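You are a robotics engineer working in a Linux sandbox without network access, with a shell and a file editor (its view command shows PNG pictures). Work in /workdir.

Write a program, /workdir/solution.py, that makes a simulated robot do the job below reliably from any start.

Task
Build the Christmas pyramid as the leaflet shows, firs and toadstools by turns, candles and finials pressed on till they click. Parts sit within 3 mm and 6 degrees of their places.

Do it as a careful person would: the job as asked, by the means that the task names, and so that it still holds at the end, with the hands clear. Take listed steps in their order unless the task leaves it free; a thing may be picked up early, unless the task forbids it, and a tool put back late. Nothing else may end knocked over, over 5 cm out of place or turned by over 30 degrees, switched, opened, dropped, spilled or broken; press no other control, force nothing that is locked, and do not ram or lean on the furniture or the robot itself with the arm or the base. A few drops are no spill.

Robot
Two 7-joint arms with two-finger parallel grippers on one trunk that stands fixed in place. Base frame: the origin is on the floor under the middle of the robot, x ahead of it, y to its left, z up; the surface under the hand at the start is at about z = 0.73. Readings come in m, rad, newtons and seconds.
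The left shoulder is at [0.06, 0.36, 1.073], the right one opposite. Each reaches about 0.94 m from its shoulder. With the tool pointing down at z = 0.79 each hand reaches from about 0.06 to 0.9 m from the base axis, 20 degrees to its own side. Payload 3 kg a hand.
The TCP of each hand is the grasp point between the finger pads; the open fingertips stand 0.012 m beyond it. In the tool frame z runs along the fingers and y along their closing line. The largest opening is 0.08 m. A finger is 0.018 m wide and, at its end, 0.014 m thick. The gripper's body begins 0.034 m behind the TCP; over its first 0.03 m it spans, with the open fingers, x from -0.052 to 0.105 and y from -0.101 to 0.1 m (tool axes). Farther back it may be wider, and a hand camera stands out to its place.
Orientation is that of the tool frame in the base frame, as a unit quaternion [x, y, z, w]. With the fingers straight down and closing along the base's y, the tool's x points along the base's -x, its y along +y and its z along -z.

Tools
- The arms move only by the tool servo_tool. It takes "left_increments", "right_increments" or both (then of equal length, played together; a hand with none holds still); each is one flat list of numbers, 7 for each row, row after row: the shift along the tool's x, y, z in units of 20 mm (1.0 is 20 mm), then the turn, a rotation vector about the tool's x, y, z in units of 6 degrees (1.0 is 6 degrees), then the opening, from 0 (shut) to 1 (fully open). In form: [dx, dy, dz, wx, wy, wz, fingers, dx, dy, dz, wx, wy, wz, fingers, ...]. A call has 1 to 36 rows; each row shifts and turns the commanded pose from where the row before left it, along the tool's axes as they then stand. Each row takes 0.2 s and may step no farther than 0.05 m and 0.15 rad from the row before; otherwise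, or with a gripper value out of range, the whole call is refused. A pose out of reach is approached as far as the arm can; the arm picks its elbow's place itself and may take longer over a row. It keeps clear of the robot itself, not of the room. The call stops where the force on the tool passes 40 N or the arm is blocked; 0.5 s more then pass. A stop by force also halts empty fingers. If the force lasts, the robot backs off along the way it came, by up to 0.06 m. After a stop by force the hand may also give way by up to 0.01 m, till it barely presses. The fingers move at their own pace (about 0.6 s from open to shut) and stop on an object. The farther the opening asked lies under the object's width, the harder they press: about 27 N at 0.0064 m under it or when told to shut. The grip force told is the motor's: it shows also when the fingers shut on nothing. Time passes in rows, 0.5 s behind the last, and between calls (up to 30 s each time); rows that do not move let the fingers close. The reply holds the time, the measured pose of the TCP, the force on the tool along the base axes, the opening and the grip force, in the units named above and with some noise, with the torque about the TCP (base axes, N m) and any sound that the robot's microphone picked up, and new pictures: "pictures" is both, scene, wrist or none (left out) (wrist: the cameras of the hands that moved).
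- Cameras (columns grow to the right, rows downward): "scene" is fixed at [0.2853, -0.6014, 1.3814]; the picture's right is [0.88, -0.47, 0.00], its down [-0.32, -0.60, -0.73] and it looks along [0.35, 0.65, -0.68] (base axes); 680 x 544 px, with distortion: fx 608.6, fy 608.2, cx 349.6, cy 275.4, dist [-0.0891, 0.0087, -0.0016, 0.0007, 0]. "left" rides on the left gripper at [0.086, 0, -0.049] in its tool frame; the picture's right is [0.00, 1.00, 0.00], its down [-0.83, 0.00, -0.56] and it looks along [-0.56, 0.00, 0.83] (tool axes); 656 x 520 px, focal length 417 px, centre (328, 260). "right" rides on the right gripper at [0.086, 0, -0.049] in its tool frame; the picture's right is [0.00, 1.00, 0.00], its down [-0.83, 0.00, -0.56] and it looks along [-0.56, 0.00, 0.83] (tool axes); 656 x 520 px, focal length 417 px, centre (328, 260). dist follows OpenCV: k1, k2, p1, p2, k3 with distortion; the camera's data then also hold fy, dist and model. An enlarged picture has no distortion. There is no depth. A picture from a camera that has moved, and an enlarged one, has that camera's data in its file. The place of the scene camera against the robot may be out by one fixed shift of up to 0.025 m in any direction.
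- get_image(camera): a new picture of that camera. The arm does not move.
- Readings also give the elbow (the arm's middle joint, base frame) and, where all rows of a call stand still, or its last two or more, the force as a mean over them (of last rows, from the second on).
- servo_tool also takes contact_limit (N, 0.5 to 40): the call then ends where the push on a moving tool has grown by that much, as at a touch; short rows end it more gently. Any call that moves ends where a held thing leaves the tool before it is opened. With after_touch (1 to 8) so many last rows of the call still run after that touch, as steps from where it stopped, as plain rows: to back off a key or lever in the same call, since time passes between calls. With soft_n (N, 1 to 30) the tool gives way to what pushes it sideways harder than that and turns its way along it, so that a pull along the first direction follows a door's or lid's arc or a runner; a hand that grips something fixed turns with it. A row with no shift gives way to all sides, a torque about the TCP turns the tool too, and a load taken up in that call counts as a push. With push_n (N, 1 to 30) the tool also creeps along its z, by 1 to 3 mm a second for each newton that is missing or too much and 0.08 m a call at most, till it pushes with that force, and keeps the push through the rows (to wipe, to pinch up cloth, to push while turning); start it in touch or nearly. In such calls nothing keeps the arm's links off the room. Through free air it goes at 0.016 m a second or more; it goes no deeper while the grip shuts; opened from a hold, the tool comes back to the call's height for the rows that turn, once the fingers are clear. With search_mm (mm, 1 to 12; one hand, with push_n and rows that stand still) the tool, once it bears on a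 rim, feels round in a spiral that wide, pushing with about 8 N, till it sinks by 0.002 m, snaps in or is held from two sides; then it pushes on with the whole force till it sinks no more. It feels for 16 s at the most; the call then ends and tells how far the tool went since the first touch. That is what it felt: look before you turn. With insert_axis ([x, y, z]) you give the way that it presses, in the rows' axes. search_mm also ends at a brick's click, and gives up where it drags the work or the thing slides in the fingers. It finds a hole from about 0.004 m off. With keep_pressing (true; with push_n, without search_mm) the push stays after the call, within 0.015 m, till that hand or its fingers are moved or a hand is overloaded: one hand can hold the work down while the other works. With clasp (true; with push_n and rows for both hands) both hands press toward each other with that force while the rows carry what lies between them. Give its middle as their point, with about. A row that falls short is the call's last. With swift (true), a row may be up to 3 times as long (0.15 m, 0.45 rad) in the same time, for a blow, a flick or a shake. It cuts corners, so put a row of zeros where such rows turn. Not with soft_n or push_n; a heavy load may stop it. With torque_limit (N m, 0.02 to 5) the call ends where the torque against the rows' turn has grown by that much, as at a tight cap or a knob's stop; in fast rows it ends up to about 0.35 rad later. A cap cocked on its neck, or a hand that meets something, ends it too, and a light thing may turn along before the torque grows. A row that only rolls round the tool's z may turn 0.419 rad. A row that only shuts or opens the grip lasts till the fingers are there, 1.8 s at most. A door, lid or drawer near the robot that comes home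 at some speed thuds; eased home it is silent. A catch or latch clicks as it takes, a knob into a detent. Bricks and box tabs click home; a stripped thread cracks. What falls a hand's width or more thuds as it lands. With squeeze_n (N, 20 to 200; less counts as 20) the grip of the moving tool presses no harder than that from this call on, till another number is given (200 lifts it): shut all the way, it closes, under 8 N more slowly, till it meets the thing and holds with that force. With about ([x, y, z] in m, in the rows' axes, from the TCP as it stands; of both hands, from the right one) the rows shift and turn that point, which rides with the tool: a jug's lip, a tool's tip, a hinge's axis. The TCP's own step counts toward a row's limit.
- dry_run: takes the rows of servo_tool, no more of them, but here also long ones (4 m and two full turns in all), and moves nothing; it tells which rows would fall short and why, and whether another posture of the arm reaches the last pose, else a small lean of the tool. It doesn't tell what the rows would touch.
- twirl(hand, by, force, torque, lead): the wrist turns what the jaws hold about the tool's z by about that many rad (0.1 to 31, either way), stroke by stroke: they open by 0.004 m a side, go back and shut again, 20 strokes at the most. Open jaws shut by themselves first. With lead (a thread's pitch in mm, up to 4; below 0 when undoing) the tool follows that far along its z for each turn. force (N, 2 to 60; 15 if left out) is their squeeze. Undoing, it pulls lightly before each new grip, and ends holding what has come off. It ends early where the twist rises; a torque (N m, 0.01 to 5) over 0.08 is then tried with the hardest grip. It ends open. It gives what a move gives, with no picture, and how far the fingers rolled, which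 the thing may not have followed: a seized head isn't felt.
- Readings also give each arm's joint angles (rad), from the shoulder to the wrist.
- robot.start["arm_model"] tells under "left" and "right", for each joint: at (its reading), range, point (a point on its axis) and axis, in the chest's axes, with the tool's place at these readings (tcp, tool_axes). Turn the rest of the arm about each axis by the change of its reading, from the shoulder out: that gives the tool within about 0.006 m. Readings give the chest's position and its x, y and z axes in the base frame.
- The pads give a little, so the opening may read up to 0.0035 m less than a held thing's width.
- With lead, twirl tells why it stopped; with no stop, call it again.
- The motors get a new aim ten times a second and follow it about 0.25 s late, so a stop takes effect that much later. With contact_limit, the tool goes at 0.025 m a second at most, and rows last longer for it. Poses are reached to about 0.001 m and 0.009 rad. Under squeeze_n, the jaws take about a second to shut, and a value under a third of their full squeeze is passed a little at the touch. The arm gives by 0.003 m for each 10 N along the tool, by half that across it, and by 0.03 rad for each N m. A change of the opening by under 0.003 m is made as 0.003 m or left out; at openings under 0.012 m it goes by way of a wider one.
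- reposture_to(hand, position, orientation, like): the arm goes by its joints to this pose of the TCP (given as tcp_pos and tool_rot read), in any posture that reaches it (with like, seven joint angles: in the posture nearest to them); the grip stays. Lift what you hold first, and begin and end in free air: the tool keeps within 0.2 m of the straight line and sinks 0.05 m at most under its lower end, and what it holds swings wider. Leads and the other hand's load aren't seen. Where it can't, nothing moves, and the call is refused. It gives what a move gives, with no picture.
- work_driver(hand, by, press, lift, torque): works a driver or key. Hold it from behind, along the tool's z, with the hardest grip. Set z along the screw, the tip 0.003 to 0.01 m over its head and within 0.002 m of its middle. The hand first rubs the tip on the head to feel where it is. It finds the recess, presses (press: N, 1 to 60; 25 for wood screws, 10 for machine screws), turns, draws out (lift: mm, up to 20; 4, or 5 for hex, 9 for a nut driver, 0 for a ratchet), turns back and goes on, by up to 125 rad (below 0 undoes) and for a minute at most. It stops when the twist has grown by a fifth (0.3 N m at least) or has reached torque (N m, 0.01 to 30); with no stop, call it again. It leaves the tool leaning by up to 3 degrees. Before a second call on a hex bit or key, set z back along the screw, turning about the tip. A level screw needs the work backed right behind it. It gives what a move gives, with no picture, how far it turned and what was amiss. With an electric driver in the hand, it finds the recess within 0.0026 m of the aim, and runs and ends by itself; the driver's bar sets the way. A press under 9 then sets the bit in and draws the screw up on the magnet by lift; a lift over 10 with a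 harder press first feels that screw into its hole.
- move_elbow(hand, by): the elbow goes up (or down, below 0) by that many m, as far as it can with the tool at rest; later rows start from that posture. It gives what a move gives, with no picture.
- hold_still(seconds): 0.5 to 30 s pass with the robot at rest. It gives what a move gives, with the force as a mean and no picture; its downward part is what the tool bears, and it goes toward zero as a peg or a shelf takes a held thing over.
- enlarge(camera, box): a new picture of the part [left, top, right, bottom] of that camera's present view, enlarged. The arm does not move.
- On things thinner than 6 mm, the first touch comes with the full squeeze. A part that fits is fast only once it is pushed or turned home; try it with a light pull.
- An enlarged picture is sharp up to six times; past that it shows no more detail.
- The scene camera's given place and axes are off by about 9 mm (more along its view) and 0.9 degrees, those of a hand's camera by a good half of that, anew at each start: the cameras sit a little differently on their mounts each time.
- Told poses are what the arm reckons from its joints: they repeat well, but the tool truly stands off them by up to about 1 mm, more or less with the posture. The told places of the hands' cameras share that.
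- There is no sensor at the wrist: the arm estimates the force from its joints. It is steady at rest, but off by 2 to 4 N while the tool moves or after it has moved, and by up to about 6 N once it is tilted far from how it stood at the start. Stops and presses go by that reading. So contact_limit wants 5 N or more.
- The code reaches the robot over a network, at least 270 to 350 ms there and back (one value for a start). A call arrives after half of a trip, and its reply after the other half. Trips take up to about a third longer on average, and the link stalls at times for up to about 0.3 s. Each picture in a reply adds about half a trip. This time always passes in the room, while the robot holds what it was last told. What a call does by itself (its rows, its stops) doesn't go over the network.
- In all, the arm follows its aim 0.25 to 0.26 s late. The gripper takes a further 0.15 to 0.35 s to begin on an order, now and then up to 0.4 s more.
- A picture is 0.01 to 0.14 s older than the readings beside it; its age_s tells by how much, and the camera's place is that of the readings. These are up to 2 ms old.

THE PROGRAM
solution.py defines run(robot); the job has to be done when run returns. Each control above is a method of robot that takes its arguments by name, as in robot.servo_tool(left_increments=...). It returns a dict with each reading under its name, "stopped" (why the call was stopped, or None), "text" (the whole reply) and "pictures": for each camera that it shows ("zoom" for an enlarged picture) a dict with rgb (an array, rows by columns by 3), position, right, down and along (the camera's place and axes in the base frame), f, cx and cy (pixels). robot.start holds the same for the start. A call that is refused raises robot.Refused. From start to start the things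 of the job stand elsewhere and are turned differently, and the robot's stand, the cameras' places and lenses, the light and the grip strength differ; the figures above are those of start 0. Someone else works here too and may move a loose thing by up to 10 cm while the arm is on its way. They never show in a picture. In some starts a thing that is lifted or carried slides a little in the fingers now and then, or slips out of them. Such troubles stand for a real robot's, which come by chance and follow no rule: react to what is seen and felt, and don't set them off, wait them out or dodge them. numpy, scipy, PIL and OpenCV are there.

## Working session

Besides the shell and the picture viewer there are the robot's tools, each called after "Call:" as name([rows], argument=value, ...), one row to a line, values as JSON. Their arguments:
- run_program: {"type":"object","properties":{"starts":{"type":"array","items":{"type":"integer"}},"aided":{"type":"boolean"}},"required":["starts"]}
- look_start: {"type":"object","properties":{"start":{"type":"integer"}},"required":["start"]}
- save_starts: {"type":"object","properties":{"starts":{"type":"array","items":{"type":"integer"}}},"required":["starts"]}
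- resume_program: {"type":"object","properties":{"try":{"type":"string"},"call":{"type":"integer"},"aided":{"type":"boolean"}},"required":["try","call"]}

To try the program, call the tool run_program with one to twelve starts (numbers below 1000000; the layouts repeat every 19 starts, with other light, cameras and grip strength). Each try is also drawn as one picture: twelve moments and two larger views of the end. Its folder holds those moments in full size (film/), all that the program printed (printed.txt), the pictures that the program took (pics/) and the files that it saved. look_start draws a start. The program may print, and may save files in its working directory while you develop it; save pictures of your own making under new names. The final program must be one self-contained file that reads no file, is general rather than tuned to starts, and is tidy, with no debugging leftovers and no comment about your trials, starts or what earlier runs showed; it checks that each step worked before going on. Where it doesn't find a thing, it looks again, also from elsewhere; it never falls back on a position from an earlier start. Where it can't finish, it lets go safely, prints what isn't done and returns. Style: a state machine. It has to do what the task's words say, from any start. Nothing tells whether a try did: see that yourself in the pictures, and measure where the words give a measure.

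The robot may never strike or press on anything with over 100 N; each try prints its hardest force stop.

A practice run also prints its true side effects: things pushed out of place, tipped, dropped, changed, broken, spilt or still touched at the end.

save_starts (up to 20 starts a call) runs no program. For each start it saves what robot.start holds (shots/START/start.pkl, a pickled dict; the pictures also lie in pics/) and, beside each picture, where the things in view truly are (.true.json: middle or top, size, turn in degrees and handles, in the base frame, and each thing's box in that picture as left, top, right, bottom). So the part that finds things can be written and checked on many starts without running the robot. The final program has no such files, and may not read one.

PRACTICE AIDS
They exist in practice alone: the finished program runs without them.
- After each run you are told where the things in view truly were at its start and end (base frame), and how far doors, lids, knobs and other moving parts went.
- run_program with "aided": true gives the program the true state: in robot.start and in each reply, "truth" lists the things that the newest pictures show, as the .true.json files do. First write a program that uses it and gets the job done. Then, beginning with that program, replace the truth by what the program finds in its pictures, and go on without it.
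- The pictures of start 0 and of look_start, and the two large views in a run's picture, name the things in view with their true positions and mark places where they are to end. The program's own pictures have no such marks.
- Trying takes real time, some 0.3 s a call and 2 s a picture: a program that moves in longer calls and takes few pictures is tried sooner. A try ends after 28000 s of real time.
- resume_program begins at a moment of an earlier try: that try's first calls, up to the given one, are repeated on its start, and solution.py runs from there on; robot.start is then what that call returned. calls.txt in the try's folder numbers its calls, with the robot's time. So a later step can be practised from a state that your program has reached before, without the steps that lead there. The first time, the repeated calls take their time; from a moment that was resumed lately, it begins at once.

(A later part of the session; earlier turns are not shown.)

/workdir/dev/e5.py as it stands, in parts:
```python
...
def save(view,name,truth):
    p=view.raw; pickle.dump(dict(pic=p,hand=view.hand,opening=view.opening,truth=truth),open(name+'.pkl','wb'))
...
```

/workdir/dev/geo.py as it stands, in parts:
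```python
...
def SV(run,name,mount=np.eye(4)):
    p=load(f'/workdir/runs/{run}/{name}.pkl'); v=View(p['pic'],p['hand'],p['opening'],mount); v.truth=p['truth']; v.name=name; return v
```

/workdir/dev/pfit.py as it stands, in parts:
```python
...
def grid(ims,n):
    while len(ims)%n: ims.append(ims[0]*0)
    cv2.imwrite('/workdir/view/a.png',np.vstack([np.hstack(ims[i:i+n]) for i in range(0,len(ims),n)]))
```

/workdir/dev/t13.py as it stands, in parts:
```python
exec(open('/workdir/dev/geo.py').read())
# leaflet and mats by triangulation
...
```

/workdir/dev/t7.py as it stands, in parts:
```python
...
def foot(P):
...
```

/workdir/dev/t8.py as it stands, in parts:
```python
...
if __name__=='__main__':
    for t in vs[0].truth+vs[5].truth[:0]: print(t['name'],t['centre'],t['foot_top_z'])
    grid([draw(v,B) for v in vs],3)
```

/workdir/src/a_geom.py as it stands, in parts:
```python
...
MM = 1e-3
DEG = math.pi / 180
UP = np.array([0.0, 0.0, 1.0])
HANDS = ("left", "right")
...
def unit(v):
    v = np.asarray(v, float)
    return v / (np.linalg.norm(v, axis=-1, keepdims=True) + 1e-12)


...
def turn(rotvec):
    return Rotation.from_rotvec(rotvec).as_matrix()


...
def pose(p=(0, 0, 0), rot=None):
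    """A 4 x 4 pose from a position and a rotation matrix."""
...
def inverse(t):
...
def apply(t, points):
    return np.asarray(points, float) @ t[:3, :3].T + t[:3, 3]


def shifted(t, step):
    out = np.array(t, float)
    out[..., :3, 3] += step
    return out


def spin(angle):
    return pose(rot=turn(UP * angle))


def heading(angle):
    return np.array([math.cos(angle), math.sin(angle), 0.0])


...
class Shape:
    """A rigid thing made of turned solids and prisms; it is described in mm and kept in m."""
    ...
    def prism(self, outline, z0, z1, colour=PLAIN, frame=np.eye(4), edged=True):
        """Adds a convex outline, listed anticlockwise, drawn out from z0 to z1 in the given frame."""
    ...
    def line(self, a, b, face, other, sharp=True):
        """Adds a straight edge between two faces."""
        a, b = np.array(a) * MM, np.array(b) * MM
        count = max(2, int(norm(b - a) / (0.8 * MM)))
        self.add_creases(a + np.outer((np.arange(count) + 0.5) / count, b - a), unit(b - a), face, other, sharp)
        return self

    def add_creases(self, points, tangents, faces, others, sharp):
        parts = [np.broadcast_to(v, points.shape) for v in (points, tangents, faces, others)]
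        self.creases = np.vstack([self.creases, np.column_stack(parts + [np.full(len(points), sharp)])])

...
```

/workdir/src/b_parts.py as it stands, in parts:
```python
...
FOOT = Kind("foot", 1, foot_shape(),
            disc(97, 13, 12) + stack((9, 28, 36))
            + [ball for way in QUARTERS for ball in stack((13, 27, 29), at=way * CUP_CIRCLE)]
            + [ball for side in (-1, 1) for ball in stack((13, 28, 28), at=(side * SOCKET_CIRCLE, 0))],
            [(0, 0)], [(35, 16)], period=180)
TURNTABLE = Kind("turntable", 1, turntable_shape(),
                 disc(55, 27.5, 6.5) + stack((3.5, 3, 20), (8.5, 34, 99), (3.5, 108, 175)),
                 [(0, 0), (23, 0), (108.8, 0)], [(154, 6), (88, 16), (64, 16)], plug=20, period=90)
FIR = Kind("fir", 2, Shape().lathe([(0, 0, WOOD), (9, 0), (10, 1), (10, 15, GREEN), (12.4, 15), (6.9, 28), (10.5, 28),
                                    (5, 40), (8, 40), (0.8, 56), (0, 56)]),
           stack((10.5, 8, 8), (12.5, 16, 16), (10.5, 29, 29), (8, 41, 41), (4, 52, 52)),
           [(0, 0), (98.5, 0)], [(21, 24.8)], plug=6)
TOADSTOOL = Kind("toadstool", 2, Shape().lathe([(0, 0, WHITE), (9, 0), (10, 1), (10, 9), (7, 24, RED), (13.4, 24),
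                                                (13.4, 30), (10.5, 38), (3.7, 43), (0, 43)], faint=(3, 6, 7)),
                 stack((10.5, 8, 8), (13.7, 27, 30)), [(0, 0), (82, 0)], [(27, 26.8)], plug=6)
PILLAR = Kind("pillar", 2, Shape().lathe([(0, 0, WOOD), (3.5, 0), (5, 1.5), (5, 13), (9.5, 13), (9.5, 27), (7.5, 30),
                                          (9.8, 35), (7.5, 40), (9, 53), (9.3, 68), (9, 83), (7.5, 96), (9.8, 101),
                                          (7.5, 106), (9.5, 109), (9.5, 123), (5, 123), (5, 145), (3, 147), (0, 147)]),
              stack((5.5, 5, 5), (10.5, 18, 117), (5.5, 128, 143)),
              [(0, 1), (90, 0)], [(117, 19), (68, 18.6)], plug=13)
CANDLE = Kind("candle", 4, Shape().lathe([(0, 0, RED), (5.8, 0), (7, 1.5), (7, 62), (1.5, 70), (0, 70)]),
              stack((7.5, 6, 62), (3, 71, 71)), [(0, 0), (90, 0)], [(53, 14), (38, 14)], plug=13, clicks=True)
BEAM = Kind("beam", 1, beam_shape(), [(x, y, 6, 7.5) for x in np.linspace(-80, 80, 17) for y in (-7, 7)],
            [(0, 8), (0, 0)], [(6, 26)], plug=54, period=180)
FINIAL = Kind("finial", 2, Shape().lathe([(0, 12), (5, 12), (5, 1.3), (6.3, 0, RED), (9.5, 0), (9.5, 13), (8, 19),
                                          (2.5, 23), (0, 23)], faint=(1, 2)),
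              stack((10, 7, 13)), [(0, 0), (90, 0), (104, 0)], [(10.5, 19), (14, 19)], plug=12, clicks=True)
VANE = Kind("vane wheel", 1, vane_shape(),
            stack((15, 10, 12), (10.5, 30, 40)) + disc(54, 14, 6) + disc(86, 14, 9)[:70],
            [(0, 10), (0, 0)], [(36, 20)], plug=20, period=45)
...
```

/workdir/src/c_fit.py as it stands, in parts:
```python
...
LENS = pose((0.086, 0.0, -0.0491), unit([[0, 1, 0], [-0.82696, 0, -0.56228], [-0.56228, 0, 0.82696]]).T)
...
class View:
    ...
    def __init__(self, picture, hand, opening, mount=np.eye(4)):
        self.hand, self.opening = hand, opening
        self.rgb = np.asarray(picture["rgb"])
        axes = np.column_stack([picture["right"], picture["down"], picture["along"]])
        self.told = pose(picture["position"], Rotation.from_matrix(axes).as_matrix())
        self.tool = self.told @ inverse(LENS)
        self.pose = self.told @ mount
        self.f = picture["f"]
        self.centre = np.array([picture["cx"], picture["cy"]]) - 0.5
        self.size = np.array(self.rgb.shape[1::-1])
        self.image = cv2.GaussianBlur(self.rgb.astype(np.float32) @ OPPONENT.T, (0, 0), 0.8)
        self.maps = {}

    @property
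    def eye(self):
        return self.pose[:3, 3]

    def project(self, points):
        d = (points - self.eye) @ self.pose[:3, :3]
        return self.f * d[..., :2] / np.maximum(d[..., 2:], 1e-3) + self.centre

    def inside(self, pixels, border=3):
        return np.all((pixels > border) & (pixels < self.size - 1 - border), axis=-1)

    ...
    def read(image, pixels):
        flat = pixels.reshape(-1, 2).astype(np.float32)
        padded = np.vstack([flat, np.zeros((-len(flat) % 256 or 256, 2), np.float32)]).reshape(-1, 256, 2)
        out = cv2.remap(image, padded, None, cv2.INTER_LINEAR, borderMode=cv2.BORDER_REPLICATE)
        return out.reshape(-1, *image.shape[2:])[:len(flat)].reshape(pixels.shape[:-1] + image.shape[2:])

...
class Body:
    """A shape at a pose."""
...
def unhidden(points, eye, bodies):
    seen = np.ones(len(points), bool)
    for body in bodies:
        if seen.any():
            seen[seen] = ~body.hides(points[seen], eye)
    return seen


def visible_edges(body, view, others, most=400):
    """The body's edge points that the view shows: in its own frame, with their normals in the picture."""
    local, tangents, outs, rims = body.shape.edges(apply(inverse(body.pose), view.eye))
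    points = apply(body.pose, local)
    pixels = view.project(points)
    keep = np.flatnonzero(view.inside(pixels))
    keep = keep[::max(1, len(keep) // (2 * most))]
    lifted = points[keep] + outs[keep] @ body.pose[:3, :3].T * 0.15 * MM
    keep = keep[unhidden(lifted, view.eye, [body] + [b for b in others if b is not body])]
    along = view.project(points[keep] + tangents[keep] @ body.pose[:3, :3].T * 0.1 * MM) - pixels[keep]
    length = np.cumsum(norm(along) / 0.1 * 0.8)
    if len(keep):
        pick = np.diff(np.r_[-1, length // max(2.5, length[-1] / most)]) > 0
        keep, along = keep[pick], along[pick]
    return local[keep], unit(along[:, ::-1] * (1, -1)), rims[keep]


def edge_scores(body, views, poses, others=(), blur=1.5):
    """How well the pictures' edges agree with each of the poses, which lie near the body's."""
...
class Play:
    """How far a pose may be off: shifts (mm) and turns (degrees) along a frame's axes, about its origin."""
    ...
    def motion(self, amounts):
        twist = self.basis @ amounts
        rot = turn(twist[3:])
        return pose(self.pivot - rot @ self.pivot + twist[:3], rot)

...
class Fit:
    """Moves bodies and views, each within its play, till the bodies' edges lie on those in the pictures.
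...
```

```bash
cd /workdir; cat >> src/c_fit.py <<'EOF'


@functools.lru_cache(maxsize=None)
def finger_shape(opening):
    """The fingers in the tool's frame, with the edges of their pads that the hand's camera sees."""
    shape, front = Shape(), (1, 0, 0)
    for side in (-1, 1):
        def at(y):
            return side * (opening / 2 + y)

        shape.line((8.75, at(1), -6), (8.75, at(8), -6), front, -UP)
        shape.line((-8.75, at(1), -5.9), (-8.75, at(7.5), -5.9), (-1, 0, 0), -UP)
        shape.line((8.75, at(8.54), -5), (8.75, at(8.54), 7), front, front)
        shape.line((8.75, at(13.4), -5), (8.75, at(13.3), 7), front, (0, side, 0))
        shape.line((7, at(2), 10.28), (7, at(12), 10.28), front, UP)
        for outline in ([(0, -6), (13.8, -6), (13.8, 10), (0, 10)], [(14, -34), (28, -34), (15, -6), (7, -6)]):
            shape.prism([(at(y), z) for y, z in outline][::side], -8.75, 8.75,
                        frame=pose(rot=np.eye(3)[[2, 0, 1]]), edged=False)
    return shape


def calibrate(views, foot):
    """Finds how one camera sits on its mount, from the fingers and the foot; gives that and how well they fit."""
    fingers = {view: Body(Shape(), view.tool) for view in views}
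    for view, body in fingers.items():
        body.shape.creases, body.shape.pieces = view.fingers.shape.creases, view.fingers.shape.pieces
    pairs = [(body, view) for view, body in fingers.items()]
    steps = np.mgrid[-12:13:1.5, -12:13:1.5, -22:23:2.5].reshape(3, -1).T * MM
    scores = sum(edge_scores(body, [view], shifted(np.tile(body.pose, (len(steps), 1, 1)), -steps @ view.told[:3, :3].T)
                             @ np.eye(4), blur=3) for body, view in pairs)
    return scores
EOF
python - <<'EOF'
s=open('/workdir/src/c_fit.py').read()
s=s[:s.index('def calibrate(')]+'''def calibrate(views, foot):
    """Finds how one camera sits on its mount, from the fingers and the foot; gives that and how well they fit."""
    def seat(mount):
        for view in views:
            view.pose = view.told @ mount

    pads = {view: Body(view.fingers.shape.bare(), view.tool) for view in views}
    pairs = [(pad, view) for view, pad in pads.items()]
    steps = np.mgrid[-12:13:1.5, -12:13:1.5, -22:23:2.5].reshape(3, -1).T * MM
    seat(np.eye(4))
    scores = sum(edge_scores(pad, [view], shifted(np.tile(pad.pose, (len(steps), 1, 1)), -steps @ view.told[:3, :3].T),
                             blur=3) for pad, view in pairs)
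    seat(pose(steps[np.argmax(scores)]))
    sliding = Play(np.eye(4), 5, 0)
    Fit(pairs, [(views, sliding)], local=sliding, reach=1.5 * MM)
    rough, grasp_point, results = inverse(views[0].told) @ views[0].pose, inverse(LENS)[:3, 3], []
    for lean in [(0, 0)] + [tuple(0.9 * heading(k * math.pi / 3)[:2]) for k in range(6)]:
        seat(pose(grasp_point) @ pose(rot=turn((lean[0] * DEG, lean[1] * DEG, 0))) @ pose(-grasp_point) @ rough)
        for view, pad in pads.items():
            pad.pose = view.tool
        trial, seating = Body(foot.shape, foot.pose), Play(np.eye(4), 4, 0.6)
        plays = [(views, seating), ([trial], Play(trial.pose, (6, 6, 1), (0.05, 0.05, 4)))]
        plays += [([view, pad], Play(view.tool, 0.5, 0.06)) for view, pad in pads.items()]
        fit = Fit(pairs + [(trial, view) for view in views], plays, local=seating, reach=6 * MM)
        mount = inverse(views[0].told) @ fit.first[views[0]] @ seating.motion(fit.amounts[0])
        results.append((min(fit.quality(trial), np.mean([fit.quality(pad) for pad in pads.values()])), mount, trial))
        if results[-1][0] > 0.8:
            break
    quality, mount, trial = max(results, key=lambda result: result[0])
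    seat(mount)
    foot.pose = trial.pose
    return mount, quality
'''
s=s.replace("        self.maps = {}\n","        self.maps = {}\n        self.fingers = Body(finger_shape(round(opening / MM)), self.tool)\n")
s=s.replace("[body] + [b for b in others if b is not body])]","[body] + [b for b in others if b is not body])]")
open('/workdir/src/c_fit.py','w').write(s)
s=open('/workdir/src/a_geom.py').read()
s=s.replace('''    def add_creases(self''','''    def bare(self):
        """The same edges on a shape that hides nothing."""
        shape = Shape()
        shape.creases, shape.pieces = self.creases, self.pieces
        return shape

    def add_creases(self''')
open('/workdir/src/a_geom.py','w').write(s)
EOF
cat >> dev/geo.py <<'EOF'
KN={'pyramid foot':FOOT,'pyramid turntable':TURNTABLE,'little fir':FIR,'toadstool':TOADSTOOL,'cross beam':BEAM,'turned pillar':PILLAR,'vane wheel':VANE,'red finial':FINIAL,'pyramid candle':CANDLE}
RUNS=('008_start2','009_start25','009_start32','009_start53','009_start66')
def calibrated(run):
    out=[]
    for h in HANDS:
        vs=[SV(run,f'{h}{k}') for k in range(5)]
        t=[t for t in vs[0].truth if 'foot' in t['name']][0]
        b=Body(FOOT.shape,pose((*t['centre'][:2],.73))@spin(t['yaw']*DEG))
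        M,q=calibrate(vs[:2],b)
        for v in vs: v.pose=v.told@M; v.q=q
        out+=vs
    return out
EOF
cat > dev/t17.py <<'EOF'
exec(open('/workdir/dev/geo.py').read())
import time
rows=[]
for run in RUNS:
    t0=time.time(); vs=calibrated(run); print(run,vs[0].q,vs[5].q,time.time()-t0)
    T={tuple(t['centre']):t for v in vs for t in v.truth}.values()
    B=[]
    for t in T:
        if t['tilt']<3:
            k=KN[t['name']]; b=Body(k.shape,pose((*t['centre'][:2],t['foot_top_z'][0]))@spin(t['yaw']*DEG)); b.k=k; B.append(b)
    F=B[0].pose[:3,3]
    for v in vs:
        rgb=cv2.GaussianBlur(v.rgb,(0,0),1).astype(np.float32)
        def samp(P,cls):
            u=v.project(P); ok=v.inside(u); ok[ok]=unhidden(P[ok],v.eye,B+[v.fingers])
            for c,x in zip(np.broadcast_to(cls,len(P))[ok],v.read(rgb,u[ok]) if ok.any() else []): rows.append((RUNS.index(run)*2+(v.hand=='right'),c,*x))
        for b in B:
            s=b.shape.skin[::max(1,len(b.shape.skin)//150)]; P=apply(b.pose,s[:,:3]+s[:,3:6]*.3e-3); n=s[:,3:6]@b.pose[:3,:3].T
            ok=np.sum(n*unit(v.eye-P),1)>.35
            samp(P[ok],s[ok,6])
        g=np.random.uniform(-1,1,(100,3))
        samp(F+g*(.025,.1,0)+(-.13,0,0),7); samp(F+g*(.1,.03,0)+(-.03,.47,0),7); samp(F+g*(.1,.03,0)+(-.03,-.48,0),7)
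        samp(F+g*(.08,.06,0)+(-.03,.27,.01),6); samp(F+g*(.03,.12,0)+(.21,0,.09),8)
R=np.array(rows); np.save('dev/colours.npy',R)
im=np.full((900,1800,3),30,'u1'); cols={1:(0,0,255),2:(0,255,0),3:(0,220,255),4:(40,80,170),5:(255,255,255),6:(255,80,0),7:(120,160,100),8:(255,150,255)}
L=np.log(R[:,2:]+4); uv=np.column_stack([L[:,0]-L[:,1],L[:,2]-L[:,1],L[:,1]])
for j in range(10):
    m=R[:,0]==j; ref=np.median(uv[m&(R[:,1]==7)],0); print(j,ref,np.median(uv[m&(R[:,1]==6)],0)-ref)
    for (u,w,l),c in zip(uv[m][::3],R[m,1][::3]):
        cv2.circle(im,(int(300+u*300),int(250-w*500)),1,cols[int(c)],-1); cv2.circle(im,(int(1200+(u-ref[0])*300),int(250-(w-ref[1])*500)),1,cols[int(c)],-1)
for x0 in(300,1200):
    for k in np.arange(-.5,2,.5): cv2.line(im,(int(x0+k*300),0),(int(x0+k*300),900),(90,90,90))
for k in np.arange(-1.25,.6,.25): cv2.line(im,(0,int(250-k*500)),(1800,int(250-k*500)),(90,90,90) if k else (160,160,160))
cv2.imwrite('view/a.png',im)
EOF
python dev/t17.py
```

```text
008_start2 0.7028301886792452 0.8768996960486323 1.4315896034240723Traceback (most recent call last):
  File "/workdir/dev/t17.py", line 10, in <module>
    k=KN[t['name']]; b=Body(k.shape,pose((*t['centre'][:2],t['foot_top_z'][0]))@spin(t['yaw']*DEG)); b.k=k; B.append(b)
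      ~~^^^^^^^^^^^
KeyError: 'candle board'
```

View /workdir/view/a.png

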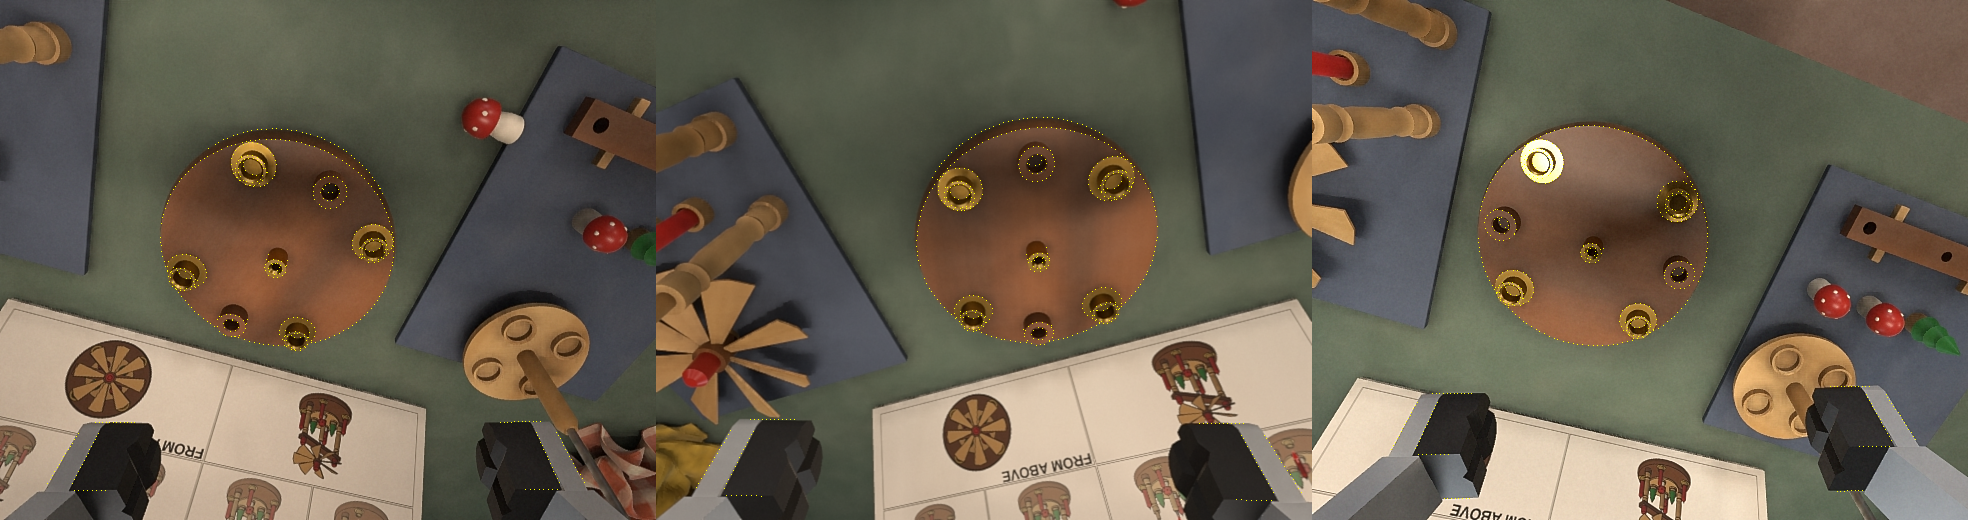

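```bash
cd /workdir; cat > dev/t18.py <<'EOF'
exec(open('/workdir/dev/geo.py').read())
seen=set()
for run in RUNS:
    for h in HANDS:
        for k in range(5):
            for t in SV(run,f'{h}{k}').truth:
                if t['name'] not in KN and (run,t['name']) not in seen: seen.add((run,t['name'])); print(run,t)
_F=Fit
class Fit(_F):
    def __init__(s,pairs,*a,**k):
        _F.__init__(s,pairs,*a,**k); print('   ',[round(s.support[p],2) for p in pairs],s.amounts[0])
for run in RUNS: print(run); calibrated(run)
EOF
python dev/t18.py
```

```text
008_start2 {'name': 'candle board', 'centre': [0.728, -0.262, 0.747], 'size': [0.24, 0.27, 0.034], 'yaw': -89.0, 'tilt': 0, 'foot_top_z': [0.73, 0.764]}
008_start2 {'name': 'pyramid leaflet', 'centre': [1.01, 0.005, 0.863], 'size': [0.42, 0.193, 0.265], 'yaw': -90.0, 'tilt': 0, 'foot_top_z': [0.73, 0.995]}
008_start2
    [0.68, 0.73] [ 0.085 -0.003 -0.116  0.     0.     0.   ]
    [0.72, 0.76, 0.88, 0.93] [ 0.285 -0.086  0.088 -0.336 -0.805  0.314]
    [0.69, 0.74, 0.89, 0.91] [ 0.279 -0.431  0.275 -1.716 -0.792  0.303]
    [0.69, 0.76, 0.91, 0.91] [ 0.609 -0.239  0.189 -0.958 -2.116  0.283]
    [0.72, 0.75, 0.65, 0.9] [ 0.466  0.041  0.035  0.196 -1.666  0.194]
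    [0.73, 0.76, 0.9, 0.9] [ 0.234  0.267 -0.101  1.067 -0.658  0.262]
    [0.72, 0.76, 0.88, 0.91] [-0.036  0.093 -0.024  0.374  0.479  0.327]
    [0.72, 0.75, 0.89, 0.9] [-0.018 -0.257  0.164 -1.019  0.426  0.341]
    [0.74, 0.81] [ 0.108 -0.025  0.122  0.     0.     0.   ]
    [0.92, 0.94, 0.89, 0.88] [-0.05   0.024  0.046  0.33  -0.233 -0.631]
009_start25
    [0.84, 0.77] [-0.039  0.054 -0.233  0.     0.     0.   ]
    [0.98, 1.0, 0.91, 0.88] [ 0.031 -0.034  0.146  0.448  0.72   1.451]
    [0.93, 0.94] [ 0.123  0.023 -0.088  0.     0.     0.   ]
    [0.97, 0.95, 0.9, 0.88] [-0.118 -0.126  0.065 -0.567  0.255 -0.315]
009_start32
    [0.91, 0.92] [ 0.102  0.032 -0.006  0.     0.     0.   ]
    [0.96, 0.97, 0.91, 0.83] [-0.116  0.002  0.004  0.023  0.525  0.211]
    [0.92, 0.95] [-0.058 -0.102  0.063  0.     0.     0.   ]
    [0.92, 0.97, 0.9, 0.84] [ 0.168  0.093 -0.046  0.457 -0.602  0.088]
009_start53
    [0.99, 0.98] [-0.137 -0.048  0.089  0.     0.     0.   ]
    [0.99, 0.98, 0.91, 0.84] [ 0.048  0.093 -0.048  0.422 -0.247 -0.096]
    [0.97, 0.99] [ 0.003 -0.1   -0.114  0.     0.     0.   ]
    [0.96, 0.99, 0.91, 0.9] [ 0.035 -0.034  0.017 -0.14   0.002  0.216]
009_start66
    [0.94, 0.96] [-0.076 -0.118 -0.29   0.     0.     0.   ]
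    [0.91, 0.98, 0.91, 0.87] [ 0.071  0.047 -0.026  0.21  -0.398 -0.189]
    [0.84, 0.96] [0.086 0.142 0.15  0.    0.    0.   ]
    [0.92, 0.97, 0.92, 0.92] [ 0.073  0.028 -0.005  0.135  0.009  0.49 ]
```

```bash
cd /workdir; python - <<'EOF'
s=open('/workdir/src/c_fit.py').read()
s=s.replace("""        results.append((min(fit.quality(trial), np.mean([fit.quality(pad) for pad in pads.values()])), mount, trial))
""","""        quality = min(fit.quality(trial), np.mean([fit.quality(pad) for pad in pads.values()]) + 0.25)
        results.append((quality, mount, trial))
""").replace("        if results[-1][0] > 0.8:","        if quality > 0.82:")
open('/workdir/src/c_fit.py','w').write(s)
EOF
sed -i "s/if t\['tilt'\]<3:/if t['tilt']<3 and t['name'] in KN:/" dev/t17.py; python dev/t17.py
```

```text
008_start2 0.8949843260188087 0.8768996960486323 0.9162588119506836
009_start25 0.8862179487179487 0.8780864197530864 0.8907427787780762
009_start32 0.8580645161290322 0.8634969325153374 0.7980575561523438
009_start53 0.865506329113924 0.8954545454545455 0.8177809715270996
009_start66 0.88125 0.9064976228209192 0.8187563419342041
0 [-0.037 -0.206  4.454] [ 0.027  0.281 -0.098]
1 [-0.047 -0.199  4.443] [0.033 0.272 0.057]
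2 [-0.063 -0.199  4.593] [ 0.046  0.261 -0.171]
3 [-0.057 -0.148  4.357] [ 0.055  0.265 -0.042]
4 [-0.027 -0.209  4.555] [ 0.023  0.29  -0.113]
5 [-0.07  -0.185  4.473] [ 0.029  0.284 -0.088]
6 [-0.114 -0.157  4.564] [ 0.019  0.291 -0.133]
7 [-0.018 -0.225  4.517] [0.028 0.275 0.007]
8 [-0.056 -0.207  4.604] [ 0.041  0.271 -0.265]
9 [-0.05  -0.208  4.454] [ 0.045  0.268 -0.164]
```

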